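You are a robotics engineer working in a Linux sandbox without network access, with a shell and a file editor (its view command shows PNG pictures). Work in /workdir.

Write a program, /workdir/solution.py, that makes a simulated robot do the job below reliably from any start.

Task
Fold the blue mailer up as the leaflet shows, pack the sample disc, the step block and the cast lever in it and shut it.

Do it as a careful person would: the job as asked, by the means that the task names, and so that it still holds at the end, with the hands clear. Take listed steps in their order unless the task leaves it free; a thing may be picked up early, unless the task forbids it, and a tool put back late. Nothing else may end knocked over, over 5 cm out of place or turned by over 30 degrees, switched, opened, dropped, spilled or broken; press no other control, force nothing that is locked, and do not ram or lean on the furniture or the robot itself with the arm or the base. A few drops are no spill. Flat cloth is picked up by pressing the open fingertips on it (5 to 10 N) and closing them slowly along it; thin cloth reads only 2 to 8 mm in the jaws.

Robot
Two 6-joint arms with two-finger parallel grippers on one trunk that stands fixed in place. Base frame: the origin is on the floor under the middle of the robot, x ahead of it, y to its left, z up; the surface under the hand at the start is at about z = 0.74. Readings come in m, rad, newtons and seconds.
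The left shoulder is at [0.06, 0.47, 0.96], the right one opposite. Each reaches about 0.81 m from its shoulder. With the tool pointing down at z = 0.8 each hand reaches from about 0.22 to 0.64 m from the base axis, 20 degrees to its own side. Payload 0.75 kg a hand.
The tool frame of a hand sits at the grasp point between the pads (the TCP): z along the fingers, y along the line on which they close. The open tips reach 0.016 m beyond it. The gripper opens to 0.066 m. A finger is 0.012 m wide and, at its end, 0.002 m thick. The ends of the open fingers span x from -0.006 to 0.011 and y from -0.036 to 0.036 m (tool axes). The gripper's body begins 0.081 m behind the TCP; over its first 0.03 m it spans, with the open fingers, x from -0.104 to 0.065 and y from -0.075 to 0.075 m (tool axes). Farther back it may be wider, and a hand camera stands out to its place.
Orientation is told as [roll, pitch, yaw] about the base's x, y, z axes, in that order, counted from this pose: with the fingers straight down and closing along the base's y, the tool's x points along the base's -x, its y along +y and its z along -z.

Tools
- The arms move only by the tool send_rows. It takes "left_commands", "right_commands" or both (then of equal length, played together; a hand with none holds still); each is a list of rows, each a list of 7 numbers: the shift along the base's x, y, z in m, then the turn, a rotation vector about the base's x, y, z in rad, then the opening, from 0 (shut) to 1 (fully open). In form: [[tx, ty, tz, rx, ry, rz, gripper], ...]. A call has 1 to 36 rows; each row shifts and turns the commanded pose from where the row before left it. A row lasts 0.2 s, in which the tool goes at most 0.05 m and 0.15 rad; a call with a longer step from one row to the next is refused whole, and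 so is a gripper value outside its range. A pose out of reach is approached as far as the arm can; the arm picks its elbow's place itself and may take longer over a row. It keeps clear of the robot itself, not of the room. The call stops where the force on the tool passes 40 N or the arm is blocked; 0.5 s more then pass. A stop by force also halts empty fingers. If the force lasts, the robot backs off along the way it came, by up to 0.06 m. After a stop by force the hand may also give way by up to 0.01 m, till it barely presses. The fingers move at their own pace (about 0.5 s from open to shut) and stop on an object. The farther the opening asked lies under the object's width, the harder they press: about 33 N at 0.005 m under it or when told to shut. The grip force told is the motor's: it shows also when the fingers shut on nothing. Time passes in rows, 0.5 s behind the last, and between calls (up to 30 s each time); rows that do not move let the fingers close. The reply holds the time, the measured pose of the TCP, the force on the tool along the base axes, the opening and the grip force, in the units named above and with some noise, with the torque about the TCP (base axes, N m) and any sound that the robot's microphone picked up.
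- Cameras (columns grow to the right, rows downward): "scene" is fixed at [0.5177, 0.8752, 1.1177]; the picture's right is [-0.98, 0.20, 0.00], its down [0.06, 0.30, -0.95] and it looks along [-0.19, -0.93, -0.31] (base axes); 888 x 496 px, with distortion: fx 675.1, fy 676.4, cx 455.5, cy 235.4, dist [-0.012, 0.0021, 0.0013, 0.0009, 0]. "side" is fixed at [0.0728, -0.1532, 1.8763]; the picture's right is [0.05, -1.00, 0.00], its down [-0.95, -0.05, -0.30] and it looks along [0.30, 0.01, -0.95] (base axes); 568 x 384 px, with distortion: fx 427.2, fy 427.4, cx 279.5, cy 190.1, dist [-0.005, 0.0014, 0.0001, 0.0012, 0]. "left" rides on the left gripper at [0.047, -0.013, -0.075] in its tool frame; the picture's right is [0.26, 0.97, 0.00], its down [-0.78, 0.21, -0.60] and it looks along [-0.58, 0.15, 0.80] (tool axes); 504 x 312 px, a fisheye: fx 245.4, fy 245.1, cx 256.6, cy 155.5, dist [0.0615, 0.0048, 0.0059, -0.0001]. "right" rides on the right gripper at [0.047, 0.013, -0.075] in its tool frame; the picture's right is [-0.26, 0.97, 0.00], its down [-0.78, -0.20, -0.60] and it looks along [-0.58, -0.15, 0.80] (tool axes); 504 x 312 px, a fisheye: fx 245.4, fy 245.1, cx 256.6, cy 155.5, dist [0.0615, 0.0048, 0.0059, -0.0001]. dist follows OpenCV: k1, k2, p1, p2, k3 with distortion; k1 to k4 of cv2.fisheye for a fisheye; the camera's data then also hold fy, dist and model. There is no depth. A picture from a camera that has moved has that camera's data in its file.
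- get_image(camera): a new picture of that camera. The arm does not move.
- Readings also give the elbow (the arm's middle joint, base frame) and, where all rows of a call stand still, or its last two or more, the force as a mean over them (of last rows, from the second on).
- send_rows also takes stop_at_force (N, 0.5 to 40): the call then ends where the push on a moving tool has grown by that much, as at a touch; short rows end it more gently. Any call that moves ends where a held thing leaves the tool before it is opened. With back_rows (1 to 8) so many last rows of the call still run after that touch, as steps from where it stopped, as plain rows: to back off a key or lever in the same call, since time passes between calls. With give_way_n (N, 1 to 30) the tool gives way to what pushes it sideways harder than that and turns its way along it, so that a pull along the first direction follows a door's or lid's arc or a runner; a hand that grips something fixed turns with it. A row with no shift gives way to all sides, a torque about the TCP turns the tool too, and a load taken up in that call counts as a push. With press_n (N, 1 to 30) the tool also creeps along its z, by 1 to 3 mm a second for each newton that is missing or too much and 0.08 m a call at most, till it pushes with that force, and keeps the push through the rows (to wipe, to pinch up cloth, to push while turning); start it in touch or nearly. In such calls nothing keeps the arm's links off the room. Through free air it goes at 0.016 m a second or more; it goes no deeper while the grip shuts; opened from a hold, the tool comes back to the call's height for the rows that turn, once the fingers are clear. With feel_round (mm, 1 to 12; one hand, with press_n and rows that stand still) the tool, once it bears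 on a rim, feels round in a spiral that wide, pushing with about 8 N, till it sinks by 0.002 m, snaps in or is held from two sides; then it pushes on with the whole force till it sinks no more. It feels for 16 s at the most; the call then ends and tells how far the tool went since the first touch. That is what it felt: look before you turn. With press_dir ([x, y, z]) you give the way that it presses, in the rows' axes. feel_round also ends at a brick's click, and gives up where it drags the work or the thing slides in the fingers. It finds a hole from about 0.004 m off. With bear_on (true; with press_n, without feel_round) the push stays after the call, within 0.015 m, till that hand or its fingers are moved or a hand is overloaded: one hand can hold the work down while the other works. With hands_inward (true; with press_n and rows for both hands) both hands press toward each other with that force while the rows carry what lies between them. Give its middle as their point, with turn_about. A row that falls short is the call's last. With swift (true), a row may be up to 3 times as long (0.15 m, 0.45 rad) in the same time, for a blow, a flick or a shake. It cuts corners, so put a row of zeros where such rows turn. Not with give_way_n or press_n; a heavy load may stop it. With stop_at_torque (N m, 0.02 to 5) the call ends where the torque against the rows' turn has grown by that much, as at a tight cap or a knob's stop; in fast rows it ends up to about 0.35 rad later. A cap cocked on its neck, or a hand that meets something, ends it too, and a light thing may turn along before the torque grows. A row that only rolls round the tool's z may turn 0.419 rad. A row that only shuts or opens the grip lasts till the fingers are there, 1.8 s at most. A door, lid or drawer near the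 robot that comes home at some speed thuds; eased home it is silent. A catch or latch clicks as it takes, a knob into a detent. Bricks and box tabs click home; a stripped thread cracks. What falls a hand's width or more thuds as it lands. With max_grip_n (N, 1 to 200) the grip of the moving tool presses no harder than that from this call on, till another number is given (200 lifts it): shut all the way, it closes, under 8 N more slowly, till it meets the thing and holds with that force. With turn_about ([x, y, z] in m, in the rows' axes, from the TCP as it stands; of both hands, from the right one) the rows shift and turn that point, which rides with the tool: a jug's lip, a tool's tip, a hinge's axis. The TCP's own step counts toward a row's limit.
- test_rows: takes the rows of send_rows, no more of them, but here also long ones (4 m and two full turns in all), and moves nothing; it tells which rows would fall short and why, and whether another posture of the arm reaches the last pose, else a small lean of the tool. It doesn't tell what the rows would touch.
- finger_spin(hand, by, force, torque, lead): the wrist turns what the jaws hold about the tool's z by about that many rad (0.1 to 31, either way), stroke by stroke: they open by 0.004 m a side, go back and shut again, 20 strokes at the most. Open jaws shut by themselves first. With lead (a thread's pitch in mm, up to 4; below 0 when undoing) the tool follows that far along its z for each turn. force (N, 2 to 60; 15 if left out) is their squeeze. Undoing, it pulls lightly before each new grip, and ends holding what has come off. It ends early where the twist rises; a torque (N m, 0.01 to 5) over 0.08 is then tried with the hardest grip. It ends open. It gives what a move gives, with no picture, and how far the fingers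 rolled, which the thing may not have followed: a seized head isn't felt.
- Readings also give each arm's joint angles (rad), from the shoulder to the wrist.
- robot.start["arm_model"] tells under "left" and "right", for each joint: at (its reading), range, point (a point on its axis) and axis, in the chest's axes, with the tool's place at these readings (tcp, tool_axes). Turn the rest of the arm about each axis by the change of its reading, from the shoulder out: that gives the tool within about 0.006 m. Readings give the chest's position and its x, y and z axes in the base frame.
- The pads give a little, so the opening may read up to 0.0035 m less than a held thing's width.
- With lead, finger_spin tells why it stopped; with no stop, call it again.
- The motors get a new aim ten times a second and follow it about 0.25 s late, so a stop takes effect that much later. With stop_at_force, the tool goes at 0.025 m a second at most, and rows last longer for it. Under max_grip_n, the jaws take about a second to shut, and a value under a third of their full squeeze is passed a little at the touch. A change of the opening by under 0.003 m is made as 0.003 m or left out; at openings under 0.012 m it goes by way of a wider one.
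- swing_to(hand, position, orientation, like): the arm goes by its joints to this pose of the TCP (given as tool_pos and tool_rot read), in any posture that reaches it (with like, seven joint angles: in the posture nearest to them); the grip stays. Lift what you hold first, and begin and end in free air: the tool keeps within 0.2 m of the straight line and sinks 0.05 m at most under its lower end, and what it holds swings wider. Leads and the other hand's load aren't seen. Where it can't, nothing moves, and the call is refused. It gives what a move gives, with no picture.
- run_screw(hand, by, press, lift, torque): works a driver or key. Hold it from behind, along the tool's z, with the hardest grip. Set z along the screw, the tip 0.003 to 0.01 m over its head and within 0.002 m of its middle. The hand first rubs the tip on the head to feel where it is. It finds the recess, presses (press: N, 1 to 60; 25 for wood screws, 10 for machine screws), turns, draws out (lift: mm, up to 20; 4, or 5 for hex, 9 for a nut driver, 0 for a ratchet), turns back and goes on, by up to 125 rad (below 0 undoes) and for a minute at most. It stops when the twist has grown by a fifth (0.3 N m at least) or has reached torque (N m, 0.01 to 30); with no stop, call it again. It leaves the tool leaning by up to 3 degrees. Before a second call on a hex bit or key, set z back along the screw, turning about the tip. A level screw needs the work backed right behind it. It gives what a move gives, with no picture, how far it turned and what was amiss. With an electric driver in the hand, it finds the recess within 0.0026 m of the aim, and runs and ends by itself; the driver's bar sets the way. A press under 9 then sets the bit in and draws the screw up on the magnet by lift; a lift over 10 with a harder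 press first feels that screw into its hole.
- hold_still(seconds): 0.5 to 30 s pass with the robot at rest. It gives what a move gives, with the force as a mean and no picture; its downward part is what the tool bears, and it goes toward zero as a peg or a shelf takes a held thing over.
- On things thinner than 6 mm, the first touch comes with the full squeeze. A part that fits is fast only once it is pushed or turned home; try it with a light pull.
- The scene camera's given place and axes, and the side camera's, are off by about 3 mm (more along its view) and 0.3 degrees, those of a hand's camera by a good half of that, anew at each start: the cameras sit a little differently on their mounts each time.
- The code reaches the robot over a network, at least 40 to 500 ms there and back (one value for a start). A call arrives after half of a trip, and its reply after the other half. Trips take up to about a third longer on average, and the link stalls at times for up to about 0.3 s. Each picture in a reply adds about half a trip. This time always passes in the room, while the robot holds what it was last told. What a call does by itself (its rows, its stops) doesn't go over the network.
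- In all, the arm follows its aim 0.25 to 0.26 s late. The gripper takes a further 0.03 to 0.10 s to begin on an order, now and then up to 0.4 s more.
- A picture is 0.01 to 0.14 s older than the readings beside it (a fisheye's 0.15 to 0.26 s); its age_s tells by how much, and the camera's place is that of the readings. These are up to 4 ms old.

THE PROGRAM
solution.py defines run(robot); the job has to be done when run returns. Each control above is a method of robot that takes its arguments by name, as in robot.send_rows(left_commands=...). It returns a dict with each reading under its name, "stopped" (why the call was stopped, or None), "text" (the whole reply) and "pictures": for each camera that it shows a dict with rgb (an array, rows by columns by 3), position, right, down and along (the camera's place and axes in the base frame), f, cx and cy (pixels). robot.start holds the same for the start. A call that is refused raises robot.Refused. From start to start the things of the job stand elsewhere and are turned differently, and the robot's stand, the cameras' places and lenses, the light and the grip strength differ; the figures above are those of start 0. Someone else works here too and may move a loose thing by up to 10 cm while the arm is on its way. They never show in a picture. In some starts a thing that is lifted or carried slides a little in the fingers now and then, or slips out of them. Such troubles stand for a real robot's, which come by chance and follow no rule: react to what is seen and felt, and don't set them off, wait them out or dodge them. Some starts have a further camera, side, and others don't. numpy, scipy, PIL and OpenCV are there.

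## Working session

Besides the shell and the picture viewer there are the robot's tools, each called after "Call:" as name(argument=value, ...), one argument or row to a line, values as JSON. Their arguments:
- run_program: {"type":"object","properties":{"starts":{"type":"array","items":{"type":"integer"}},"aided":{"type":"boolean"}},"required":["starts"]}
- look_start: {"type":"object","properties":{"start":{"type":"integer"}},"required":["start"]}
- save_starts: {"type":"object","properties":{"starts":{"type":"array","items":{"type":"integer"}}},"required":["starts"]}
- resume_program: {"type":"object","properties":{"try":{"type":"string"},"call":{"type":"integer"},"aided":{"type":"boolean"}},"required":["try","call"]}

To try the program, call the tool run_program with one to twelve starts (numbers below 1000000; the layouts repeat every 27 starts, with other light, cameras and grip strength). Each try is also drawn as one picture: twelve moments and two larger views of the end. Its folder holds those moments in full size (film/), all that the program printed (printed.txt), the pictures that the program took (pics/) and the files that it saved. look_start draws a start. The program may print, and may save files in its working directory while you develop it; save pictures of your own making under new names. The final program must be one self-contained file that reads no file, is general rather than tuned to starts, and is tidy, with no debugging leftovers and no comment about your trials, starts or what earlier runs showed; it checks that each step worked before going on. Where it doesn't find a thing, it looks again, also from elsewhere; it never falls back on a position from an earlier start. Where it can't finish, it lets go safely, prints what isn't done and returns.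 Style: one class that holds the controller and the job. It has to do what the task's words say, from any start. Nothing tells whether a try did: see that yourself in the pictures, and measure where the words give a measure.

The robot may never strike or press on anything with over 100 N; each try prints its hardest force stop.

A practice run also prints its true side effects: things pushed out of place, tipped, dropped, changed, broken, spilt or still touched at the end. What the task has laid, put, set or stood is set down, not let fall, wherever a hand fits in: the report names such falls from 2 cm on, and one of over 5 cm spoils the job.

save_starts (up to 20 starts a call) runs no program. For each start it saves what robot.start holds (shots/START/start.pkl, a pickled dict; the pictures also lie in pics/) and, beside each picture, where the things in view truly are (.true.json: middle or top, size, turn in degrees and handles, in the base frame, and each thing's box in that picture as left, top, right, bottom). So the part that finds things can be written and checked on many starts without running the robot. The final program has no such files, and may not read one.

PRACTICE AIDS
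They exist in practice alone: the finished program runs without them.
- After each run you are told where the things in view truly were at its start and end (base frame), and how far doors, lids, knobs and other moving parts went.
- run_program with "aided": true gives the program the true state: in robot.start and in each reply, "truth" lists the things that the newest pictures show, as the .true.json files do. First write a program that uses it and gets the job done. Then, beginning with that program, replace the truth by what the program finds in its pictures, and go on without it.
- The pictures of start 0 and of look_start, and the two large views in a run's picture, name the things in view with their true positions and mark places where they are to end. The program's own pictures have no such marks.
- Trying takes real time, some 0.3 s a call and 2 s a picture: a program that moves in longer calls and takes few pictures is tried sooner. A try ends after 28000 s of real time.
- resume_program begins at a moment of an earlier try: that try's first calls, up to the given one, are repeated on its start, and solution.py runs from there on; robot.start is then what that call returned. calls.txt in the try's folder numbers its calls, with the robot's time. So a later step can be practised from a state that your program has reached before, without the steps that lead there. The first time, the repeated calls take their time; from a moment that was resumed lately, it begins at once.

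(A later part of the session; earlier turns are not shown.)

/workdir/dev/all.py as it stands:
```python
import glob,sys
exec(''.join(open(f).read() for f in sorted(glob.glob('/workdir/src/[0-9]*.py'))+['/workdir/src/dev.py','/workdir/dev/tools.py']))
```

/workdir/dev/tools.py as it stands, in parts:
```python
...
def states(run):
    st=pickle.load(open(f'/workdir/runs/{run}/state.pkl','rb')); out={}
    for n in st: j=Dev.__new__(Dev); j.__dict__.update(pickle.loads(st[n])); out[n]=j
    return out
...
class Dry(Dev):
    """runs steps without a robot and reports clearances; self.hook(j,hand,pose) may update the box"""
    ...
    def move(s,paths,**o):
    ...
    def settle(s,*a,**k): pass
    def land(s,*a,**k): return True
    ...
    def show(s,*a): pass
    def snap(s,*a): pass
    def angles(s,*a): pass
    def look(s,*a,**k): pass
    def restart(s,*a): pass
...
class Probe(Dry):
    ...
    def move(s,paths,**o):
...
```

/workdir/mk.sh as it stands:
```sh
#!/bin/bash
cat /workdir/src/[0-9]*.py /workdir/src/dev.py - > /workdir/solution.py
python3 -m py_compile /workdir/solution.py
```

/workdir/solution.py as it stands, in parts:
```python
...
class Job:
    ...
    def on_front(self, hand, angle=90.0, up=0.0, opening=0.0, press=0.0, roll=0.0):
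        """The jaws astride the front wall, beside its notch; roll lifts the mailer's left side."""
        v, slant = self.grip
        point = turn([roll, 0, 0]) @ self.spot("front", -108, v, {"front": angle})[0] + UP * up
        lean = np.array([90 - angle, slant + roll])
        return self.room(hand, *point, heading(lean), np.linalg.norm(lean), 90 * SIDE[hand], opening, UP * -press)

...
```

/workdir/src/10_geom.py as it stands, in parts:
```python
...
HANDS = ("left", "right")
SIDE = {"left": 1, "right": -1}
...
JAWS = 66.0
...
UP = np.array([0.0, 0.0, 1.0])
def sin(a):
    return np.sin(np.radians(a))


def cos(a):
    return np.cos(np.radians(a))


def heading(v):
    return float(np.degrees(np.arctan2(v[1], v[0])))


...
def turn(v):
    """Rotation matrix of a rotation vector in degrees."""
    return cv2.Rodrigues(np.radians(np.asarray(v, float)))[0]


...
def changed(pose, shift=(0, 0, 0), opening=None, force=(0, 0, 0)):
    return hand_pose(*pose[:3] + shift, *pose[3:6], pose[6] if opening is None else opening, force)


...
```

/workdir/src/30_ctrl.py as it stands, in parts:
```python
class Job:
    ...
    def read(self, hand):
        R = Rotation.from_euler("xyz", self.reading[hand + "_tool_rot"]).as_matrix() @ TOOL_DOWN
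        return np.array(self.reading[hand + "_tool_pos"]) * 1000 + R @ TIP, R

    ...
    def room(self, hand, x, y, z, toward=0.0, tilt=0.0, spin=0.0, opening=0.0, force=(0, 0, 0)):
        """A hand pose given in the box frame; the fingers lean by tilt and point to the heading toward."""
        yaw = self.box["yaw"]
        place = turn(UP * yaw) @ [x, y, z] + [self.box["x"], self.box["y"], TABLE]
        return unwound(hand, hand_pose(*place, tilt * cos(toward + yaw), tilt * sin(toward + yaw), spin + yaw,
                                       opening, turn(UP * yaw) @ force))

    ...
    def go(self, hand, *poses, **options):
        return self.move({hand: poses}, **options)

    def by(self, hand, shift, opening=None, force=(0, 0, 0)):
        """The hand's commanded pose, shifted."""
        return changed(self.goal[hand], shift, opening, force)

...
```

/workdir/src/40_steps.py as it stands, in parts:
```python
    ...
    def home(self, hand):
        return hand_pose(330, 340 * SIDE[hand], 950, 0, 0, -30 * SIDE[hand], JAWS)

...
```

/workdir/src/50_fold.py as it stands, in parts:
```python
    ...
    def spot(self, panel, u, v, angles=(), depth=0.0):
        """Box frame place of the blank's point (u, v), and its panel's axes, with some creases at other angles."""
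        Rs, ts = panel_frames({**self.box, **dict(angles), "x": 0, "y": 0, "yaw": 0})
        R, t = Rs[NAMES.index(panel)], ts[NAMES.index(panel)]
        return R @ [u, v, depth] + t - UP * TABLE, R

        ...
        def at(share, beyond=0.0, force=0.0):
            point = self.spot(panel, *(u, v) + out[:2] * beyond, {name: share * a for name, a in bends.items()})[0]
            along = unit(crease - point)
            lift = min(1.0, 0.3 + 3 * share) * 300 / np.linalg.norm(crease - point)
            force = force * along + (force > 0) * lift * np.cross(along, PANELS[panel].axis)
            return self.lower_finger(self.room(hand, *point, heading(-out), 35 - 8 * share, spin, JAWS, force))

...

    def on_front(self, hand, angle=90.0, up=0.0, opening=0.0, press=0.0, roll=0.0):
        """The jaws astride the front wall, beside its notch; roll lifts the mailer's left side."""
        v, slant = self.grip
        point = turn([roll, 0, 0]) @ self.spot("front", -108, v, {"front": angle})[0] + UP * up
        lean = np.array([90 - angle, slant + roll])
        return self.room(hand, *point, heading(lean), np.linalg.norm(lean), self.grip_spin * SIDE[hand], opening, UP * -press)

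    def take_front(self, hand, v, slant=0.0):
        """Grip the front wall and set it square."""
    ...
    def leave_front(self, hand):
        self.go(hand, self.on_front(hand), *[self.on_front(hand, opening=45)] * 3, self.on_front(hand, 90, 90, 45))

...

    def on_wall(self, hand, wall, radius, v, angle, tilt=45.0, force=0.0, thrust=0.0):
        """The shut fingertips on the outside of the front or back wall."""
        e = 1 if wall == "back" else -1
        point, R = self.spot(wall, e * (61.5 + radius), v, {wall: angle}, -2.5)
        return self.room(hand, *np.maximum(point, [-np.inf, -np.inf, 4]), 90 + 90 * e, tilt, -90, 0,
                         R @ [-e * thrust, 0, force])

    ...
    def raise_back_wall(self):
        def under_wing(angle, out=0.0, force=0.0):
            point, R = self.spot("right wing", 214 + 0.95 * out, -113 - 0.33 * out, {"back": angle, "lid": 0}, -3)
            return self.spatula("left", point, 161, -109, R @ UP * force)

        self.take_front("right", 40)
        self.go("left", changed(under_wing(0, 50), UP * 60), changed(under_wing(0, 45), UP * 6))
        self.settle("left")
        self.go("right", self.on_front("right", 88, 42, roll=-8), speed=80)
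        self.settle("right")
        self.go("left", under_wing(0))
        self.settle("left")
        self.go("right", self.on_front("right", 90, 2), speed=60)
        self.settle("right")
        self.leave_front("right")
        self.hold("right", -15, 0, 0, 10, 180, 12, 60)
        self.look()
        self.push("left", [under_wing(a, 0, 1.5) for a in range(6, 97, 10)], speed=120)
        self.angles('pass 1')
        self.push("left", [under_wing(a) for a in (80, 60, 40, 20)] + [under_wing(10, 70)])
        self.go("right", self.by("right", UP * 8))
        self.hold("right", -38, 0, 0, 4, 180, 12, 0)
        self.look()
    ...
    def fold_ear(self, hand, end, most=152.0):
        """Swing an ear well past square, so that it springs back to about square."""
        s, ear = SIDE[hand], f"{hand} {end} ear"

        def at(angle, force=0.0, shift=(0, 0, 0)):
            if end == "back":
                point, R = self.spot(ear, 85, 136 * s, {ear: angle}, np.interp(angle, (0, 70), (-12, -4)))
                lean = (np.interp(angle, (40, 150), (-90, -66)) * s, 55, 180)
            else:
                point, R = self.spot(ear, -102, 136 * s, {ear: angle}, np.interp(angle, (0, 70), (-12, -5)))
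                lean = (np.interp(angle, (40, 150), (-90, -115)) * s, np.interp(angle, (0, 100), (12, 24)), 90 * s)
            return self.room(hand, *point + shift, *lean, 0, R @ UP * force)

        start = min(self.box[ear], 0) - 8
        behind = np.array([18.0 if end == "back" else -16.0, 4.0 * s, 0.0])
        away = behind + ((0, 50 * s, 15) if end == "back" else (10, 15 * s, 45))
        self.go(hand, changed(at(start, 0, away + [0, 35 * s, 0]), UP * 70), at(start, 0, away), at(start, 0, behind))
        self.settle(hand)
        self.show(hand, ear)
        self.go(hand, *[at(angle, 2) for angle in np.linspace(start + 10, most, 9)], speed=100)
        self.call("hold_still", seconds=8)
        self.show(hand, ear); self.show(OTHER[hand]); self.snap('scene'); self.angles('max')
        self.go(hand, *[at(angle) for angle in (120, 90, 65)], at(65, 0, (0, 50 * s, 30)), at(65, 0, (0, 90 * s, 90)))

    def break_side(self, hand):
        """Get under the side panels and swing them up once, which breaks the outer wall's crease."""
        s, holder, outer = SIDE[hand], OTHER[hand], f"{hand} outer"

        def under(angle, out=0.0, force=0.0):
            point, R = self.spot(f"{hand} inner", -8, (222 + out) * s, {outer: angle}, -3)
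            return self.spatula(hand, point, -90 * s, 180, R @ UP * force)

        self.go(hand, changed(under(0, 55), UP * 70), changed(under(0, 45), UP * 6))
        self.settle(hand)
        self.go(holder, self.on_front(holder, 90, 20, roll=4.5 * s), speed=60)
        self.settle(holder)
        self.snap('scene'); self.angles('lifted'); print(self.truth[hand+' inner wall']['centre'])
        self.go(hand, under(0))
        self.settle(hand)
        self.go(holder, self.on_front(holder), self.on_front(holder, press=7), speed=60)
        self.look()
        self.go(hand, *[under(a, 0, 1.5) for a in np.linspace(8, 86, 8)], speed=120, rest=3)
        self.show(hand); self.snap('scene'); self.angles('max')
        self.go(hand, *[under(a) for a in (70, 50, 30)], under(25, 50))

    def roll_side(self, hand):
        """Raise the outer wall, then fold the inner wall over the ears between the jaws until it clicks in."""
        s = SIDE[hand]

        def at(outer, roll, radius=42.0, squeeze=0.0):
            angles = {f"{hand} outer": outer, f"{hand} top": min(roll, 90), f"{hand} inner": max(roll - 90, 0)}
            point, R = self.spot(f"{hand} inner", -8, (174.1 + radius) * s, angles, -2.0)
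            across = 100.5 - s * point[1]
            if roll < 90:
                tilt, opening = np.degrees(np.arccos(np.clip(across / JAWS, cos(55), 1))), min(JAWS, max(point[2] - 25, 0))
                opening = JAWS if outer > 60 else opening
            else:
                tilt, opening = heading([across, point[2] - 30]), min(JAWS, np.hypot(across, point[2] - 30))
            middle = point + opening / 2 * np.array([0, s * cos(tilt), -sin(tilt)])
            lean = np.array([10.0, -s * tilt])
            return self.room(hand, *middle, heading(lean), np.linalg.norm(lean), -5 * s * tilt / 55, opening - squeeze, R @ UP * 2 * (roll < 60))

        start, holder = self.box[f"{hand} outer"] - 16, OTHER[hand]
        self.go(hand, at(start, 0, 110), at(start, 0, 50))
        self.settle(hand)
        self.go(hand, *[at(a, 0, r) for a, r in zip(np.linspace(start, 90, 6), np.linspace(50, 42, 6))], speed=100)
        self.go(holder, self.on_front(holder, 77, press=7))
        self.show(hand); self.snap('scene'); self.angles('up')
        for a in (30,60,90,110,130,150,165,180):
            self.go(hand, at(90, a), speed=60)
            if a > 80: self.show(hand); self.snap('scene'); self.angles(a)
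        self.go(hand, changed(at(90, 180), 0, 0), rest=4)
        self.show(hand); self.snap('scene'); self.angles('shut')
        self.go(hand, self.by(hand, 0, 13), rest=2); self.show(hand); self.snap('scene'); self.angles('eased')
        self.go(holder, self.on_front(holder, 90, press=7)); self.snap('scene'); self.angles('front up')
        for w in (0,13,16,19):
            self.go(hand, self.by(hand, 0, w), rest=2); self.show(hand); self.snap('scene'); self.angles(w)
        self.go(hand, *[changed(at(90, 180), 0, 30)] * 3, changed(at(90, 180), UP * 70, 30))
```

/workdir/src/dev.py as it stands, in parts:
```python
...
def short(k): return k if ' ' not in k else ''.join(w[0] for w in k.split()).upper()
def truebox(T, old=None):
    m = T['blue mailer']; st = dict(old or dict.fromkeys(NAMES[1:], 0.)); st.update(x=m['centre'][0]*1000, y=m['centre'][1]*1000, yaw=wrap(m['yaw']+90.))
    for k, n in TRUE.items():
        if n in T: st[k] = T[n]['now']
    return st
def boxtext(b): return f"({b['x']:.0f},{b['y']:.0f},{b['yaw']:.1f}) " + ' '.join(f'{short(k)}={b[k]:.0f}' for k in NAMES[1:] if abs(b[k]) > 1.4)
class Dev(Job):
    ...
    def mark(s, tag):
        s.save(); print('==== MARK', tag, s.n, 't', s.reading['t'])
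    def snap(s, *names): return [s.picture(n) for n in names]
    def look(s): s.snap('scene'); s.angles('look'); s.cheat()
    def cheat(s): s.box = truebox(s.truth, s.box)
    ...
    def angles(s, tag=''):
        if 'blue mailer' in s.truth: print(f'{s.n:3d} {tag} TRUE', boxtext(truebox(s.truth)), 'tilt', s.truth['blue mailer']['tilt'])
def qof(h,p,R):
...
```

```bash
cd /workdir && python3 - <<'EOF'
s=open('src/50_fold.py').read()
s=s.replace("self.grip_spin * SIDE[hand]","90 * SIDE[hand]")
s=s.replace("""                tilt, opening = heading([across, point[2] - 30]), min(JAWS, np.hypot(across, point[2] - 30))""",
"""                rise = max(point[2] - np.interp(roll, (90, 150), (30, 12)), 0)
                tilt, opening = heading([across, rise]), min(JAWS, np.hypot(across, rise))""")
a=s.index("        self.go(holder, self.on_front(holder, 77, press=7))")
s=s[:a]+'''        self.show(hand); self.snap('scene'); self.angles('up')
        for a in (30,60,90,110,130,150,160,170,180):
            self.go(hand, at(90, a, np.interp(a, (90, 150), (42, 58))), speed=60)
            if a > 80: self.show(hand); self.snap('scene'); self.angles(a)
        self.go(hand, self.by(hand, 0, 0), rest=4)
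        self.show(hand); self.snap('scene'); self.angles('shut')
        for w in (13,16,25):
            self.go(hand, self.by(hand, 0, w), rest=2); self.show(hand); self.snap('scene'); self.angles(w)
        self.go(hand, self.by(hand, UP * 90, 30))
'''
open('src/50_fold.py','w').write(s)
EOF
./mk.sh <<'EOF'
def run(robot):
    j=Dev(robot,('056_start20',265)); j.cheat()
    j.roll_side('left'); j.look(); j.mark('rolled')
EOF
```

```text
(no output)
```

Call:
resume_program(
  try="056_start20",
  call=265,
  aided=true,
)

```text
start 20: the program ran to its end; ended at 494 s after 31 calls; force stops 0; side effects: labbox front is still touched; picture: runs/058_start20/film.png
truly, at the start (base frame, m): blue mailer middle [0.325, 0.051, 0.741], turned -93.0 degrees; sample disc middle [0.596, 0.25, 0.748], turned -76.0 degrees; blue mailer inside top [0.329, 0.051, 0.743], turned -93.0 degrees; step block middle [0.46, 0.274, 0.748], turned 102.0 degrees; cast lever middle [0.391, -0.224, 0.748], turned -147.0 degrees; blue mailer left inner wall middle [0.335, 0.259, 0.741], turned to 0.0 degrees (shut 90.0, open 0.0); blue mailer left wall top middle [0.333, 0.221, 0.741], turned to 0.0 degrees (shut 90.0, open 0.0); blue mailer left back ear middle [0.425, 0.168, 0.741], turned to 0.0 degrees (shut 90.0, open 0.0); blue mailer left outer wall middle [0.331, 0.184, 0.741], turned to 0.0 degrees (shut 90.0, open 0.0); blue mailer left lid wing middle [0.521, 0.154, 0.741], turned to 0.0 degrees (shut 90.0, open 0.0); blue mailer right outer wall middle [0.318, -0.082, 0.741], turned to 0.0 degrees (shut 90.0, open 0.0); blue mailer right front ear middle [0.224, -0.067, 0.741], turned to -0.0 degrees (shut 90.0, open 0.0); blue mailer right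 wall top middle [0.316, -0.12, 0.741], turned to 0.0 degrees (shut 90.0, open 0.0); blue mailer right inner wall middle [0.314, -0.157, 0.741], turned to 0.0 degrees (shut 90.0, open 0.0); blue mailer left front ear middle [0.236, 0.178, 0.741], turned to -0.0 degrees (shut 90.0, open 0.0); blue mailer right back ear middle [0.413, -0.076, 0.741], turned to 0.0 degrees (shut 90.0, open 0.0)
truly, at the end (base frame, m): blue mailer middle [0.354, 0.002, 0.742], turned -99.0 degrees; sample disc middle [0.563, 0.426, 0.748], turned -76.0 degrees; blue mailer inside top [0.358, 0.002, 0.743], turned -99.0 degrees; step block middle [0.626, 0.34, 0.748], turned 100.0 degrees; cast lever middle [0.367, -0.402, 0.748], turned -148.0 degrees; blue mailer left wall top middle [0.369, 0.096, 0.811], turned to 80.4 degrees (shut 90.0, open 0.0); blue mailer front wall middle [0.292, 0.012, 0.776], turned to 88.1 degrees (shut 90.0, open 0.0); blue mailer left inner wall middle [0.369, 0.092, 0.778], turned to 98.9 degrees (shut 90.0, open 0.0); blue mailer left outer wall middle [0.37, 0.099, 0.776], turned to 89.7 degrees (shut 90.0, open 0.0); blue mailer right front ear middle [0.265, -0.106, 0.774], turned to -17.1 degrees (shut 90.0, open 0.0); blue mailer left front ear middle [0.335, 0.102, 0.776], turned to 89.5 degrees (shut 90.0, open 0.0); blue mailer left back ear middle [0.404, 0.091, 0.776], turned to 89.5 degrees (shut 90.0, open 0.0); blue mailer left lid wing middle [0.456, 0.1, 0.867], turned to 1.4 degrees (shut 90.0, open 0.0); blue mailer right outer wall middle [0.333, -0.129, 0.742], turned to 0.4 degrees (shut 90.0, open 0.0); blue mailer lid middle [0.439, -0.011, 0.866], turned to -18.8 degrees (shut 90.0, open 0.0); blue mailer back wall middle [0.416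, -0.008, 0.776], turned to 87.7 degrees (shut 90.0, open 0.0)
truly, parts that move: blue mailer left inner wall turns from 90 (shut) to 0 (open) degrees: 0 at the start, 0 to 100.9 on the way, 98.9 at the end; blue mailer left wall top turns from 90 (shut) to 0 (open) degrees: 0 at the start, 0 to 98.3 on the way, 80.4 at the end; blue mailer left back ear turns from 90 (shut) to 0 (open) degrees: 0 at the start, 0 to 94 on the way, 89.5 at the end; blue mailer left outer wall turns from 90 (shut) to 0 (open) degrees: 0 at the start, 0 to 90.5 on the way, 89.7 at the end; blue mailer left lid wing turns from 90 (shut) to 0 (open) degrees: 0 at the start, 0 to 1.4 on the way, 1.4 at the end; blue mailer right outer wall turns from 90 (shut) to 0 (open) degrees: 0 at the start, 0 to 0.7 on the way, 0.4 at the end; blue mailer right front ear turns from 90 (shut) to 0 (open) degrees: -0 at the start, -17.1 to -0 on the way, -17.1 at the end; blue mailer right wall top turns from 90 (shut) to 0 (open) degrees: 0 at the start, 0 to 0.7 on the way, 0.6 at the end
resumed; hands differ by [-0.1  0.   0. ] [ 0.  -0.2 -0.1]
269  l at [ -9.  119.   89.3] err [-1.  -0.3 -2.9] F [ 2.4 -1.5 -0.8] w 66.0
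270 up TRUE (354,4,-9.0) front=88 back=87 lid=-18 LO=90 LT=4 LI=3 LBE=92 LFE=98 RBE=-22 RFE=-17 tilt 0
273  l at [-6.3 77.7 48.3] err [ 1.7  2.8 -2.9] F [ 1.9 -1.6 -2.7] w 66.0
274 90 TRUE (354,4,-9.0) front=88 back=87 lid=-18 LO=90 LT=84 LI=12 LBE=94 LFE=98 RBE=-22 RFE=-17 tilt 0
275  l at [-6.1 76.4 37.9] err [ 1.9  3.1 -2.1] F [ 1.2 -1.3 -3.4] w 63.2
276 110 TRUE (354,4,-9.0) front=88 back=87 lid=-18 LO=90 LT=97 LI=15 LBE=93 LFE=97 RBE=-22 RFE=-17 tilt 0
277  l at [-5.8 78.3 25.6] err [ 2.2  3.2 -2.4] F [ 1.8 -1.8 -2.5] w 54.8
278 130 TRUE (354,3,-9.0) front=88 back=87 lid=-18 LO=90 LT=98 LI=33 LBE=92 LFE=93 RBE=-22 RFE=-17 tilt 0
279  l at [-7.  83.2 14.4] err [ 1.   2.6 -2.2] F [ 1.7 -0.6 -2. ] w 41.4
280 150 TRUE (354,3,-9.0) front=88 back=87 lid=-18 LO=90 LT=98 LI=52 LBE=91 LFE=92 RBE=-22 RFE=-17 tilt 0
281  l at [-6.8 87.4 11.6] err [ 1.2  2.3 -2.6] F [ 2.3 -0.  -2.2] w 32.4
282 160 TRUE (354,3,-9.0) front=88 back=87 lid=-18 LO=89 LT=98 LI=62 LBE=90 LFE=91 RBE=-22 RFE=-17 tilt 0
283  l at [-7.9 88.  12.5] err [ 0.1 -1.9 -0.3] F [ 1.3  1.6 -3. ] w 25.8
284 170 TRUE (354,3,-9.0) front=88 back=87 lid=-18 LO=89 LT=93 LI=70 LBE=90 LFE=90 RBE=-22 RFE=-17 tilt 0
285  l at [-7.8 91.9 14.1] err [ 0.2 -3.   1.9] F [ 2.2  0.1 -6. ] w 18.0
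286 180 TRUE (354,3,-9.0) front=88 back=86 lid=-18 LO=89 LT=76 LI=95 LBE=90 LFE=90 RBE=-22 RFE=-17 tilt 0
287  l at [-6.6 95.8 12.3] err [1.4 0.9 0.2] F [ 0.6 -1.  -2.7] w 8.4
288 shut TRUE (354,2,-9.0) front=88 back=86 lid=-18 LO=90 LT=79 LI=101 LBE=90 LFE=90 RBE=-22 RFE=-17 tilt 0
   # 289 ['heard: click, click']
289  l at [-6.2 97.2 11. ] err [ 1.8  2.2 -1.2] F [-0.8  0.7 -1.4] w 13.6
290 13 TRUE (354,2,-9.0) front=88 back=88 lid=-18 LO=90 LT=80 LI=99 LBE=90 LFE=90 RBE=-22 RFE=-17 tilt 0
291  l at [-5.5 97.6 10.5] err [ 2.5  2.7 -1.6] F [-0.3  1.  -1.3] w 16.6
292 16 TRUE (354,2,-9.0) front=88 back=88 lid=-18 LO=90 LT=80 LI=99 LBE=90 LFE=90 RBE=-22 RFE=-17 tilt 0
293  l at [-5.3 98.6 10.5] err [ 2.7  3.6 -1.7] F [ 0.4 -0.  -0.4] w 24.6
294 25 TRUE (354,2,-9.0) front=88 back=88 lid=-18 LO=90 LT=80 LI=99 LBE=90 LFE=90 RBE=-22 RFE=-17 tilt 0
296 look TRUE (354,2,-9.0) front=88 back=88 lid=-19 LO=90 LT=80 LI=99 LBE=90 LFE=90 RBE=-22 RFE=-17 tilt 0
==== MARK rolled 296 t 493.1
```

```bash
cd /workdir && python3 - <<'EOF'
s=open('src/50_fold.py').read()
a=s.index("    def on_front("); b=s.index("    def on_wall(")
s=s[:a]+'''    def on_grip(self, hand, angle=90.0, up=0.0, opening=0.0, press=0.0, roll=0.0):
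        """The jaws astride the wall that self.grip names; roll lifts the mailer's left side."""
        wall, along, lean, spin = self.grip
        if wall == "front":
            point = self.spot("front", -108, along, {"front": angle})[0]
        else:
            point = np.array([along, 95.0 * SIDE[wall], 40.0])
        lean = np.add(lean, [90 - angle, roll])
        return self.room(hand, *turn([roll, 0, 0]) @ point + UP * up, heading(lean), np.linalg.norm(lean), spin,
                         opening, UP * -press)

    def take(self, hand, *grip):
        """Grip a wall from above and set it square."""
        self.grip = grip
        angle = self.box["front"] if grip[0] == "front" else 90.0
        self.go(hand, self.on_grip(hand, angle, 100, 45), self.on_grip(hand, angle, 42, 45))
        self.settle(hand)
        self.go(hand, self.on_grip(hand, angle, 0, 45))
        self.settle(hand)
        self.go(hand, self.on_grip(hand, angle), rest=2)
        self.go(hand, self.on_grip(hand))
        self.box["front"] = 90.0

    def leave(self, hand):
        self.go(hand, self.on_grip(hand), *[self.on_grip(hand, opening=40)] * 3, self.on_grip(hand, 90, 100, 40))

    def carry(self, hand, *places):
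        """Slide the mailer by the gripped wall through places (x, y, yaw)."""
        angle = 76.0 if self.grip[0] == "front" else 90.0
        poses = [self.on_grip(hand, angle, 2)]
        for place in places:
            start = np.array([self.box[key] for key in ("x", "y", "yaw")])
            for share in np.linspace(0, 1, 2 + int(abs(place[2] - start[2]) / 12))[1:]:
                self.box.update(zip(("x", "y", "yaw"), start + share * (place - start)))
                poses.append(self.on_grip(hand, angle, 2))
        self.go(hand, *poses, self.on_grip(hand), speed=100)
        self.settle(hand)

'''+s[b:]
s=s.replace("self.on_front(","self.on_grip(").replace('self.take_front("right", 40)','self.take("right", "front", 40, (0, 0), 90)').replace('self.leave_front(','self.leave(')
s=s.replace("; print(self.truth[hand+' inner wall']['centre'])","")
a=s.index("        self.show(hand); self.snap('scene'); self.angles('up')")
s=s[:a]+'''        self.go(hand, *[at(90, a, np.interp(a, (90, 150), (42, 58))) for a in range(15, 181, 15)], speed=60)
        self.go(hand, self.by(hand, 0, 0), rest=4)
        self.show(hand); self.snap('scene'); self.angles('shut')
        self.go(hand, self.by(hand, 0, 13), self.by(hand, 0, 16), rest=2)
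        self.go(hand, self.by(hand, 0, 30), rest=2)
        self.grip = (hand, -8, (10, 0), 0)
        self.go(hand, self.on_grip(hand, opening=30))
'''
open('src/50_fold.py','w').write(s)
EOF
cat > t1.py <<'EOF'
exec(open('/workdir/dev/all.py').read())
S=states('058_start20'); j=Dry(354,2,-9,front=88,back=88,lid=-19,LBE=90,LFE=90,LO=90,LT=80,LI=99,RBE=-22,RFE=-17); j.goal=S[294].goal; j.lim=10
j.go('right',j.by('right',0,40),j.by('right',UP*90,40),j.home('right'))
j.grip=('left',-8,(10,0),0); j.go('left',j.on_grip('left',opening=30),j.on_grip('left')); j.carry('left',(360,0,14))
print('front ear'); j.fold_ear('right','front'); j.box['right front ear']=95; print('back ear'); j.fold_ear('right','back'); j.box['right back ear']=95
print('break'); j.break_side('right'); j.box['right outer']=40; print('roll'); j.roll_side('right')
EOF
python3 t1.py | cut -c1-130 | grep -v '\] *$'
```

```text
l [-8 95 40]  f/LI:7
l [-8 95 40]  f/LO:-5 f/LT:-3 f/LI:-5 f/LBE:6 f/LFE:-1
l [24 94 42]  f/LO:-9 f/LT:-9 f/LI:-10 f/LBE:-6 d405/lid:-17 d405/tuck:-8 d405/LW:-2
l [ 8 96 42]  f/LO:-7 f/LT:-8 f/LI:-10 f/LBE:-4 f/LFE:1 d405/lid:-8 d405/tuck:2 d405/LW:-7
l [-8 95 42]  f/LO:-5 f/LT:-5 f/LI:-7 f/LBE:-1 f/LFE:-3 d405/lid:8 d405/LW:6
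l [-8 95 40]  f/LO:-5 f/LT:-3 f/LI:-5 f/LBE:6 f/LFE:-1
front ear
r [ -85 -131   41]  f/RFE:-3
r [ -70 -137   42]  f/RFE:-6
r [ -53 -136   42]  f/RFE:9
back ear
r [ 111 -129   24]  f/RBE:6
r [  88 -129   24]  f/RBE:-14
r [  73 -136   25]  f/RBE:-2
r [ 22 -85  26]  f/RFE:8 rail/RI:9
r [ 29 -71  26]  f/RFE:0 rail/RI:9
r [ 40 -61  26]  f/RFE:1 rail/RT:8 rail/RI:8
r [ 25 -78  26]  f/RFE:1 rail/RI:9
r [ 21 -99  26]  rail/RI:10
break
l [-8 98 52]  f/LO:-2 f/LT:-7 f/LI:-4 f/LBE:8 f/LFE:-3
r [  -8 -204   34]  f/table:5 f/RI:2
l [-8 95 40]  f/LO:-5 f/LT:-3 f/LI:-5 f/LBE:6 f/LFE:-1
roll
r [  -8 -213   54]  f/RI:-2
r [  -8 -146   90]  f/RI:-7
r [  -8 -119   92]  f/RI:-13
r [  -8 -107   91]  f/RI:-6 rail/RI:5
r [ -8 -95  87]  f/RI:-2 rail/RI:-7
r [ -8 -84  79]  f/RT:7 f/RI:-1 rail/RI:-20
r [ -8 -79  72]  f/RT:9 f/RI:4 f/RFE:9 rail/RI:-11
r [ -8 -76  63]  f/RT:10 f/RI:7 f/RFE:9 rail/RI:-5
r [ -8 -75  51]  f/RO:4 f/RT:4 f/RI:2 f/RBE:10 f/RFE:8 rail/RI:-9 d405/RW:8
r [ -8 -73  43]  f/RO:7 f/RT:7 f/RI:7 f/RFE:9 rail/RI:-1 d405/RW:5
r [ -8 -74  34]  f/RO:9 f/RT:10 f/RFE:9 rail/RI:5 d405/RW:4
r [ -8 -76  25]  f/RO:7 f/RFE:8 d405/RW:4
r [ -8 -81  17]  f/base:9 f/RO:3 f/RFE:8 d405/lid:8 d405/RW:3
r [ -8 -87  13]  f/base:8 f/RO:3 f/RFE:8 d405/lid:6 d405/RW:4
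r [ -8 -95  12]  f/base:8 f/RBE:0 f/RFE:-1 f/RO:4 d405/lid:5 d405/RW:5
r [ -8 -95  12]  f/base:8 f/RO:7 f/RBE:-0 f/RFE:-6 d405/lid:5 d405/RW:5
r [ -8 -95  12]  f/base:8 f/RBE:1 f/RFE:0 f/RO:3 d405/lid:5 d405/RW:5
r [ -8 -95  12]  f/base:9 f/RBE:2 f/RFE:2 f/RO:2 d405/lid:5 d405/RW:5
r [ -8 -95  12]  f/base:9 f/RBE:9 f/RFE:9 f/RO:-3 d405/lid:5 d405/RW:5
r [ -8 -95  40]  f/RBE:10 f/RFE:9 f/RO:8 d405/RW:10
```

```bash
cd /workdir && sed -i 's/self.spot(f"{hand} inner", -8, (174.1/self.spot(f"{hand} inner", -14, (174.1/; s/self.grip = (hand, -8, (10, 0), 0)/self.grip = (hand, -14, (10, 0), 0)/' src/50_fold.py && ./mk.sh <<'EOF'
def run(robot):
    j=Dev(robot,('058_start20',294)); j.cheat()
    j.go('right',*[j.by('right',0,40)]*3,j.by('right',UP*90,40),j.home('right')); j.restart('right',66)
    j.grip=('left',-14,(10,0),0); j.go('left',j.on_grip('left',opening=30)); j.settle('left'); j.go('left',j.on_grip('left'),rest=2); j.carry('left',(360,0,14))
    j.go('left',j.on_grip('left',press=7)); j.snap('side','right'); j.look(); j.mark('turned')
    j.fold_ear('right','front'); j.snap('side','right'); j.look(); j.fold_ear('right','back'); j.snap('side','right'); j.look(); j.mark('ears')
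    j.break_side('right'); j.snap('side','right'); j.look(); j.mark('broken')
    j.roll_side('right'); j.snap('side','right'); j.look(); j.mark('rolled')
EOF
```

```text
(no output)
```

Call:
resume_program(
  try="058_start20",
  call=294,
  aided=true,
)

```text
start 20: the program ran to its end; ended at 589 s after 54 calls; force stops 2, the hardest at 55 N; side effects: labbox right inner is still touched; labbox left side is still touched; labbox left inner is still touched; picture: runs/059_start20/film.png
truly, at the start (base frame, m): blue mailer middle [0.325, 0.051, 0.741], turned -93.0 degrees; sample disc middle [0.596, 0.25, 0.748], turned -76.0 degrees; blue mailer inside top [0.329, 0.051, 0.743], turned -93.0 degrees; step block middle [0.46, 0.274, 0.748], turned 102.0 degrees; cast lever middle [0.391, -0.224, 0.748], turned -147.0 degrees; blue mailer left inner wall middle [0.335, 0.259, 0.741], turned to 0.0 degrees (shut 90.0, open 0.0); blue mailer left wall top middle [0.333, 0.221, 0.741], turned to 0.0 degrees (shut 90.0, open 0.0); blue mailer left back ear middle [0.425, 0.168, 0.741], turned to 0.0 degrees (shut 90.0, open 0.0); blue mailer left outer wall middle [0.331, 0.184, 0.741], turned to 0.0 degrees (shut 90.0, open 0.0); blue mailer left lid wing middle [0.521, 0.154, 0.741], turned to 0.0 degrees (shut 90.0, open 0.0); blue mailer right outer wall middle [0.318, -0.082, 0.741], turned to 0.0 degrees (shut 90.0, open 0.0); blue mailer right front ear middle [0.224, -0.067, 0.741], turned to -0.0 degrees (shut 90.0, open 0.0); blue mailer right wall top middle [0.316, -0.12, 0.741], turned to 0.0 degrees (shut 90.0, open 0.0); blue mailer right inner wall middle [0.314, -0.157, 0.741], turned to 0.0 degrees (shut 90.0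, open 0.0); blue mailer left front ear middle [0.236, 0.178, 0.741], turned to -0.0 degrees (shut 90.0, open 0.0); blue mailer right back ear middle [0.413, -0.076, 0.741], turned to 0.0 degrees (shut 90.0, open 0.0)
truly, at the end (base frame, m): blue mailer middle [0.358, -0.008, 0.742], turned -77.0 degrees; sample disc middle [0.563, 0.426, 0.748], turned -76.0 degrees; blue mailer inside top [0.362, -0.007, 0.744], turned -77.0 degrees; step block middle [0.626, 0.34, 0.748], turned 100.0 degrees; cast lever middle [0.367, -0.402, 0.748], turned -148.0 degrees; blue mailer left wall top middle [0.336, 0.085, 0.811], turned to 81.0 degrees (shut 90.0, open 0.0); blue mailer right outer wall middle [0.381, -0.104, 0.778], turned to 89.0 degrees (shut 90.0, open 0.0); blue mailer right inner wall middle [0.377, -0.088, 0.78], turned to 74.2 degrees (shut 90.0, open 0.0); blue mailer right front ear middle [0.347, -0.108, 0.776], turned to 89.5 degrees (shut 90.0, open 0.0); blue mailer left inner wall middle [0.336, 0.082, 0.778], turned to 99.3 degrees (shut 90.0, open 0.0); blue mailer left outer wall middle [0.335, 0.088, 0.776], turned to 89.7 degrees (shut 90.0, open 0.0); blue mailer right wall top middle [0.38, -0.101, 0.812], turned to 88.8 degrees (shut 90.0, open 0.0); blue mailer left front ear middle [0.303, 0.077, 0.775], turned to 89.6 degrees (shut 90.0, open 0.0); blue mailer right back ear middle [0.414, -0.092, 0.777], turned to 89.5 degrees (shut 90.0, open 0.0); blue mailer left back ear middle [0.369, 0.093, 0.775], turned to 89.6 degrees (shut 90.0, open 0.0); blue mailer front wall middle [0.298, -0.022, 0.776], turned to 90.2 degrees (shut 90.0, open 0.0)
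truly, parts that move: blue mailer left inner wall turns from 90 (shut) to 0 (open) degrees: 0 at the start, 0 to 100.9 on the way, 99.3 at the end; blue mailer left wall top turns from 90 (shut) to 0 (open) degrees: 0 at the start, 0 to 98.3 on the way, 81 at the end; blue mailer left back ear turns from 90 (shut) to 0 (open) degrees: 0 at the start, 0 to 94 on the way, 89.6 at the end; blue mailer left outer wall turns from 90 (shut) to 0 (open) degrees: 0 at the start, 0 to 90.5 on the way, 89.7 at the end; blue mailer left lid wing turns from 90 (shut) to 0 (open) degrees: 0 at the start, 0 to 1.4 on the way, 1.3 at the end; blue mailer right outer wall turns from 90 (shut) to 0 (open) degrees: 0 at the start, 0 to 89.2 on the way, 89 at the end; blue mailer right front ear turns from 90 (shut) to 0 (open) degrees: -0 at the start, -17.1 to 161.5 on the way, 89.5 at the end; blue mailer right wall top turns from 90 (shut) to 0 (open) degrees: 0 at the start, 0 to 97.5 on the way, 88.8 at the end
resumed; hands differ by [ 0.  -0.2 -0.1] [ 0.1 -0.   0.1]
304 look TRUE (361,-3,14.0) front=88 back=88 lid=-19 LO=90 LT=81 LI=100 LBE=90 LFE=90 RBE=-22 RFE=-17 tilt 0
==== MARK turned 304 t 505.8
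307 right front ear r at [-107.4 -131.3   40.6] err [-0.3 -0.2 -0.3] F [ 1.9  1.3 -0.4] w 0.0
309 right front ear r at [-42.6 -59.   39.5] err [-3.4  2.2 -3.2] F [ 1.6  1.5 -0.4] w 0.0
309  l at [-13.6  97.7  38.6] err [ 0.6 -0.4 -1.4] F [-0.8 -0.5 -8.9] w 8.4
310 max TRUE (361,-3,14.0) front=90 back=88 lid=-19 LO=90 LT=81 LI=100 LBE=90 LFE=90 RBE=-22 RFE=161 tilt 0
314 look TRUE (361,-3,14.0) front=90 back=88 lid=-19 LO=90 LT=81 LI=100 LBE=90 LFE=90 RBE=-22 RFE=161 tilt 0
317 right back ear r at [ 111.7 -128.2   22.8] err [ 0.2  0.  -1. ] F [ 3.8 -0.5 -1.2] w 0.0
319 right back ear r at [ 43.  -60.8  26.4] err [ 3.4 -0.1  0.7] F [ 1.5  0.6 -0.9] w 0.0
319  l at [-13.6  97.7  38.6] err [ 0.6 -0.5 -1.4] F [-0.   0.2 -8.9] w 8.4
320 max TRUE (361,-3,14.0) front=90 back=88 lid=-19 LO=90 LT=81 LI=99 LBE=90 LFE=90 RBE=160 RFE=96 tilt 0
324 look TRUE (361,-3,14.0) front=90 back=88 lid=-19 LO=90 LT=81 LI=99 LBE=90 LFE=90 RBE=160 RFE=96 tilt 0
==== MARK ears 324 t 550.6
328 lifted TRUE (358,-4,13.0) front=90 back=88 lid=-19 LO=90 LT=81 LI=99 LBE=90 LFE=90 RBE=160 RFE=96 tilt 5
331 look TRUE (359,-5,14.0) front=90 back=88 lid=-19 LO=90 LT=81 LI=99 LBE=90 LFE=90 RO=4 RT=2 RI=2 RBE=160 RFE=96 tilt 0
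332  r at [ -7.  -88.3 151.5] err [ 1.   0.6 -2.3] F [ 1.8  1.8 -0.3] w 66.0
333 max TRUE (359,-5,14.0) front=90 back=88 lid=-19 LO=90 LT=81 LI=99 LBE=90 LFE=90 RO=4 RT=7 RI=6 RBE=160 RFE=96 tilt 0
337 look TRUE (359,-5,14.0) front=90 back=88 lid=-20 LO=90 LT=81 LI=99 LBE=90 LFE=90 RO=4 RBE=160 RFE=96 tilt 0
==== MARK broken 337 t 565.5
   # 338 ['stopped in row 21 (right hand): the force on the tool passed its limit at 40 N (the readings are from after the stop); the commanded pose is now the measured one']
   # 339 ['stopped in row 4 (right hand): the force on the tool passed its limit at 55 N (the readings are from after the stop); the commanded pose is now the measured one']
341  r at [-14.2 -85.4  16.1] err [-0.2  9.5  4. ] F [ 3.1 -0.9 -8.9] w 25.8
342 shut TRUE (360,-5,14.0) front=90 back=88 lid=-20 LO=90 LT=81 LI=99 LBE=90 LFE=90 RO=89 RT=96 RI=66 RBE=90 RFE=90 tilt 0
348 look TRUE (358,-8,13.0) front=90 back=88 lid=-20 LO=90 LT=81 LI=99 LBE=90 LFE=90 RO=89 RT=89 RI=74 RBE=90 RFE=90 tilt 0
==== MARK rolled 348 t 588.0
```

```bash
cd /workdir && python3 - <<'EOF'
s=open('src/50_fold.py').read()
a=s.index("    def roll_side(")
s=s[:a]+'''    def roll_side(self, hand):
        """Raise the outer wall, then fold the inner wall over the ears between the jaws until it clicks in."""
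        s = SIDE[hand]

        def at(outer, roll, radius):
            angles = {f"{hand} outer": outer, f"{hand} top": min(roll, 90), f"{hand} inner": max(roll - 90, 0)}
            point, R = self.spot(f"{hand} inner", -14, (174.1 + radius) * s, angles, -2.0)
            across = 100.5 - s * point[1]
            tilt = np.interp(roll, (55, 90, 150), (55, 40, -5))
            opening = min(JAWS, across / cos(tilt)) if roll > 55 else JAWS if outer > 60 else max(point[2] - 25, 0)
            middle = point + min(opening, JAWS) / 2 * np.array([0, s * cos(tilt), -sin(tilt)])
            lean = np.array([10.0, -s * tilt])
            return self.room(hand, *middle, heading(lean), np.linalg.norm(lean), -5 * s * tilt / 55, min(opening, JAWS),
                             R @ UP * 2 * (roll < 60))

        start = np.clip(self.box[f"{hand} outer"] - 16, 12, 40)
        self.go(hand, at(start, 0, 110), at(start, 0, 50))
        self.settle(hand)
        self.go(hand, *[at(a, 0, r) for a, r in zip(np.linspace(start, 90, 6), np.linspace(50, 42, 6))], speed=100)
        self.go(hand, *[at(90, a, np.interp(a, (90, 160), (42, 66))) for a in range(10, 161, 15)], speed=60)
        self.show(hand); self.snap('side'); self.angles('low')
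        self.go(hand, *[self.by(hand, [0, 0, 0], w) for w in (26,)], at(90, 180, 60), self.by(hand, 0, 0)*0 + changed(at(90, 180, 60), 0, 0), rest=4)
        self.show(hand); self.snap('side'); self.angles('shut')
        self.go(hand, self.by(hand, 0, 13), self.by(hand, 0, 16), rest=2)
        self.go(hand, self.by(hand, 0, 30), rest=2)
        self.grip = (hand, -14, (10, 0), 0)
        self.go(hand, self.on_grip(hand, opening=30))
        self.box.update({f"{hand} outer": 90, f"{hand} top": 82, f"{hand} inner": 98, f"{hand} front ear": 90, f"{hand} back ear": 90})
'''
s=s.replace("self.go(hand, *[self.by(hand, [0, 0, 0], w) for w in (26,)], at(90, 180, 60), self.by(hand, 0, 0)*0 + changed(at(90, 180, 60), 0, 0), rest=4)","self.go(hand, at(90, 180, 61), changed(at(90, 180, 61), 0, 0), speed=20, rest=4)")
s=s.replace("at(65, 0, (0, 90 * s, 90)))\n","at(65, 0, (0, 90 * s, 90)))\n        self.box[ear] = 95.0\n")
s=s.replace("under(25, 50))\n","under(25, 50))\n        self.box[outer] = 40.0\n")
open('src/50_fold.py','w').write(s)
s=open('src/dev.py').read()
s=s.replace("def truebox(T, old=None):","def truebox(T, old=None, since=-1):").replace("if n in T: st[k] = T[n]['now']","if n in T and T[n].get('n', 0) >= since: st[k] = T[n]['now']")
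s=s.replace("def look(s): s.snap('scene'); s.angles('look'); s.cheat()","def look(s, *names): n = s.n; s.snap('scene', 'side', *names); s.box = truebox(s.truth, s.box, n + 1); print(f'{s.n:3d} look', boxtext(s.box))")
s=s.replace("boxtext(truebox(s.truth)), 'tilt'","boxtext(truebox(s.truth, None, s.n - 1)), 'tilt'")
open('src/dev.py','w').write(s)
EOF
cat > t1.py <<'EOF'
exec(open('/workdir/dev/all.py').read())
j=Dry(360,0,14,front=88,back=88,lid=-19,LBE=90,LFE=90,LO=90,LT=80,LI=99,RBE=92,RFE=92,RO=40); j.lim=8
j.grip=('left',-14,(10,0),0); j.goal['left']=j.on_grip('left'); j.roll_side('right')
EOF
python3 t1.py | cut -c1-130
./mk.sh <<'EOF'
def run(robot):
    j=Dev(robot,('059_start20',337)); j.cheat(); j.box['right outer']=40
    j.roll_side('right'); j.look('right'); j.mark('rolled')
EOF
```

```text
r [ -14 -283   55]  
r [ -14 -221   40]  
r [ -14 -213   54]  f/RI:-2
r [ -14 -197   68]  
r [ -14 -173   82]  
r [ -14 -146   90]  f/RI:-7
r [ -14 -119   92]  f/RI:-13
r [ -14 -111   92]  f/RI:-8
r [-14 -98  88]  f/RI:-3 rail/RI:-3
r [-14 -87  82]  f/RI:-1 rail/RI:-15
r [-14 -78  73]  f/RO:6 f/RT:3 f/RI:-2 f/RFE:3 rail/RI:-22
r [-14 -75  64]  f/RO:6 f/RT:4 f/RI:1 f/RFE:2 rail/RI:-14
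r [-14 -74  54]  f/RO:4 f/RT:3 f/RI:2 f/RFE:4 rail/RI:-10
r [-14 -73  47]  f/RFE:6 rail/RI:3
r [-14 -73  40]  f/RFE:6
r [-14 -74  31]  f/RFE:6
r [-14 -78  22]  f/RFE:6
r [-14 -84  10]  f/base:5 f/table:8 f/RO:4 f/RBE:7 f/RFE:2
r [-14 -95  10]  f/base:5 f/RFE:2 f/RO:2 f/RBE:7
r [-14 -95  10]  f/base:6 f/RO:6 f/RBE:5 f/RFE:-3
r [-14 -95  10]  f/base:5 f/RFE:3 f/RO:2 f/RBE:7
r [-14 -95  10]  f/base:5 f/RFE:5 f/table:8 f/RO:1
r [-14 -95  10]  f/base:5 f/table:7 f/RO:-3
r [-14 -95  40]  f/RO:8
```

Call:
resume_program(
  try="059_start20",
  call=337,
  aided=true,
)

```text
start 20: the program ran to its end; ended at 592 s after 13 calls; force stops 0; side effects: labbox left side is still touched; labbox left inner is still touched; picture: runs/060_start20/film.png
truly, at the start (base frame, m): blue mailer middle [0.325, 0.051, 0.741], turned -93.0 degrees; sample disc middle [0.596, 0.25, 0.748], turned -76.0 degrees; blue mailer inside top [0.329, 0.051, 0.743], turned -93.0 degrees; step block middle [0.46, 0.274, 0.748], turned 102.0 degrees; cast lever middle [0.391, -0.224, 0.748], turned -147.0 degrees; blue mailer left inner wall middle [0.335, 0.259, 0.741], turned to 0.0 degrees (shut 90.0, open 0.0); blue mailer left wall top middle [0.333, 0.221, 0.741], turned to 0.0 degrees (shut 90.0, open 0.0); blue mailer left back ear middle [0.425, 0.168, 0.741], turned to 0.0 degrees (shut 90.0, open 0.0); blue mailer left outer wall middle [0.331, 0.184, 0.741], turned to 0.0 degrees (shut 90.0, open 0.0); blue mailer left lid wing middle [0.521, 0.154, 0.741], turned to 0.0 degrees (shut 90.0, open 0.0); blue mailer right outer wall middle [0.318, -0.082, 0.741], turned to 0.0 degrees (shut 90.0, open 0.0); blue mailer right front ear middle [0.224, -0.067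, 0.741], turned to -0.0 degrees (shut 90.0, open 0.0); blue mailer right wall top middle [0.316, -0.12, 0.741], turned to 0.0 degrees (shut 90.0, open 0.0); blue mailer right inner wall middle [0.314, -0.157, 0.741], turned to 0.0 degrees (shut 90.0, open 0.0); blue mailer left front ear middle [0.236, 0.178, 0.741], turned to -0.0 degrees (shut 90.0, open 0.0); blue mailer right back ear middle [0.413, -0.076, 0.741], turned to 0.0 degrees (shut 90.0, open 0.0)
truly, at the end (base frame, m): blue mailer middle [0.361, -0.004, 0.741], turned -76.0 degrees; sample disc middle [0.563, 0.426, 0.748], turned -76.0 degrees; blue mailer inside top [0.365, -0.003, 0.743], turned -76.0 degrees; step block middle [0.626, 0.34, 0.748], turned 100.0 degrees; cast lever middle [0.367, -0.402, 0.748], turned -148.0 degrees; blue mailer left wall top middle [0.338, 0.088, 0.811], turned to 81.9 degrees (shut 90.0, open 0.0); blue mailer right outer wall middle [0.385, -0.1, 0.776], turned to 89.8 degrees (shut 90.0, open 0.0); blue mailer right inner wall middle [0.383, -0.092, 0.779], turned to 107.5 degrees (shut 90.0, open 0.0); blue mailer left inner wall middle [0.339, 0.085, 0.777], turned to 98.4 degrees (shut 90.0, open 0.0); blue mailer left outer wall middle [0.337, 0.091, 0.776], turned to 90.1 degrees (shut 90.0, open 0.0); blue mailer right front ear middle [0.351, -0.105, 0.775], turned to 89.6 degrees (shut 90.0, open 0.0); blue mailer right wall top middle [0.384, -0.097, 0.812], turned to 69.6 degrees (shut 90.0, open 0.0); blue mailer left front ear middle [0.305, 0.08, 0.775], turned to 89.6 degrees (shut 90.0, open 0.0); blue mailer left back ear middle [0.372, 0.096, 0.775], turned to 89.6 degrees (shut 90.0, open 0.0); blue mailer right back ear middle [0.418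, -0.088, 0.775], turned to 89.6 degrees (shut 90.0, open 0.0); blue mailer front wall middle [0.301, -0.019, 0.776], turned to 90.2 degrees (shut 90.0, open 0.0)
truly, parts that move: blue mailer left inner wall turns from 90 (shut) to 0 (open) degrees: 0 at the start, 0 to 99.5 on the way, 98.4 at the end; blue mailer left wall top turns from 90 (shut) to 0 (open) degrees: 0 at the start, 0 to 81.9 on the way, 81.9 at the end; blue mailer left back ear turns from 90 (shut) to 0 (open) degrees: 0 at the start, 0 to 89.9 on the way, 89.6 at the end; blue mailer left outer wall turns from 90 (shut) to 0 (open) degrees: 0 at the start, 0 to 90.3 on the way, 90.1 at the end; blue mailer left lid wing turns from 90 (shut) to 0 (open) degrees: 0 at the start, 0 to 1.4 on the way, 1.3 at the end; blue mailer right outer wall turns from 90 (shut) to 0 (open) degrees: 0 at the start, 0 to 90.3 on the way, 89.8 at the end; blue mailer right front ear turns from 90 (shut) to 0 (open) degrees: -0 at the start, -17.1 to 161.5 on the way, 89.6 at the end; blue mailer right wall top turns from 90 (shut) to 0 (open) degrees: 0 at the start, 0 to 98.6 on the way, 69.6 at the end
resumed; hands differ by [ 1.   1.3 -0.1] [ 0.3 -0.1  0.1]
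341  r at [-15.2 -84.1   8.8] err [-1.2 -0.4 -1.6] F [ 1.4 -0.2 -2.1] w 34.2
342 low TRUE (361,-4,14.0) front=90 LO=90 LT=81 LI=99 LBE=90 LFE=90 RO=90 RT=99 RI=62 RBE=92 RFE=93 tilt 0
343  r at [-14.2 -95.1  10. ] err [-0.2 -0.2  0.2] F [-3.  -4.2 -2. ] w 8.8
344 shut TRUE (361,-4,14.0) front=90 LO=90 LT=82 LI=99 LBE=90 LFE=90 RO=90 RT=69 RI=112 RBE=90 RFE=90 tilt 0
350 look (361,-4,14.0) front=90 back=88 lid=-19 LO=90 LT=82 LI=98 LBE=90 LFE=90 RO=90 RT=70 RI=108 RBE=90 RFE=90
==== MARK rolled 350 t 590.5
```

```bash
cd /workdir && cat >> src/50_fold.py <<'EOF'

    def press_side(self, hand):
        """Press on the top of a rolled wall, which drives its tabs into their slots."""
        s = SIDE[hand]
        at = lambda z, spin, opening, force=0.0: self.room(hand, -10, 94 * s, z, 0, 4, spin, opening, UP * -force)
        self.go(hand, at(100, 0, 30), at(100, 90 * s, 30), at(80, 90 * s, 30))
        self.settle(hand)
        self.show(hand)
        self.land(hand)
        for f in (8, 14, 20):
            self.go(hand, self.by(hand, 0, force=UP * -f), rest=2)
            self.show(hand); self.snap('side'); self.angles(f)
        self.go(hand, at(110, 90 * s, 30))
EOF
./mk.sh <<'EOF'
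def run(robot):
    j=Dev(robot,('060_start20',350))
    j.press_side('right'); j.look('right'); j.leave('left') if 0 else None
    j.go('left',*[j.by('left',0,40)]*3,j.by('left',UP*90,40))
    j.move({h:[j.home(h)] for h in HANDS}); [j.restart(h,66) for h in HANDS]; j.look('left','right'); j.mark('built')
EOF
```

```text
(no output)
```

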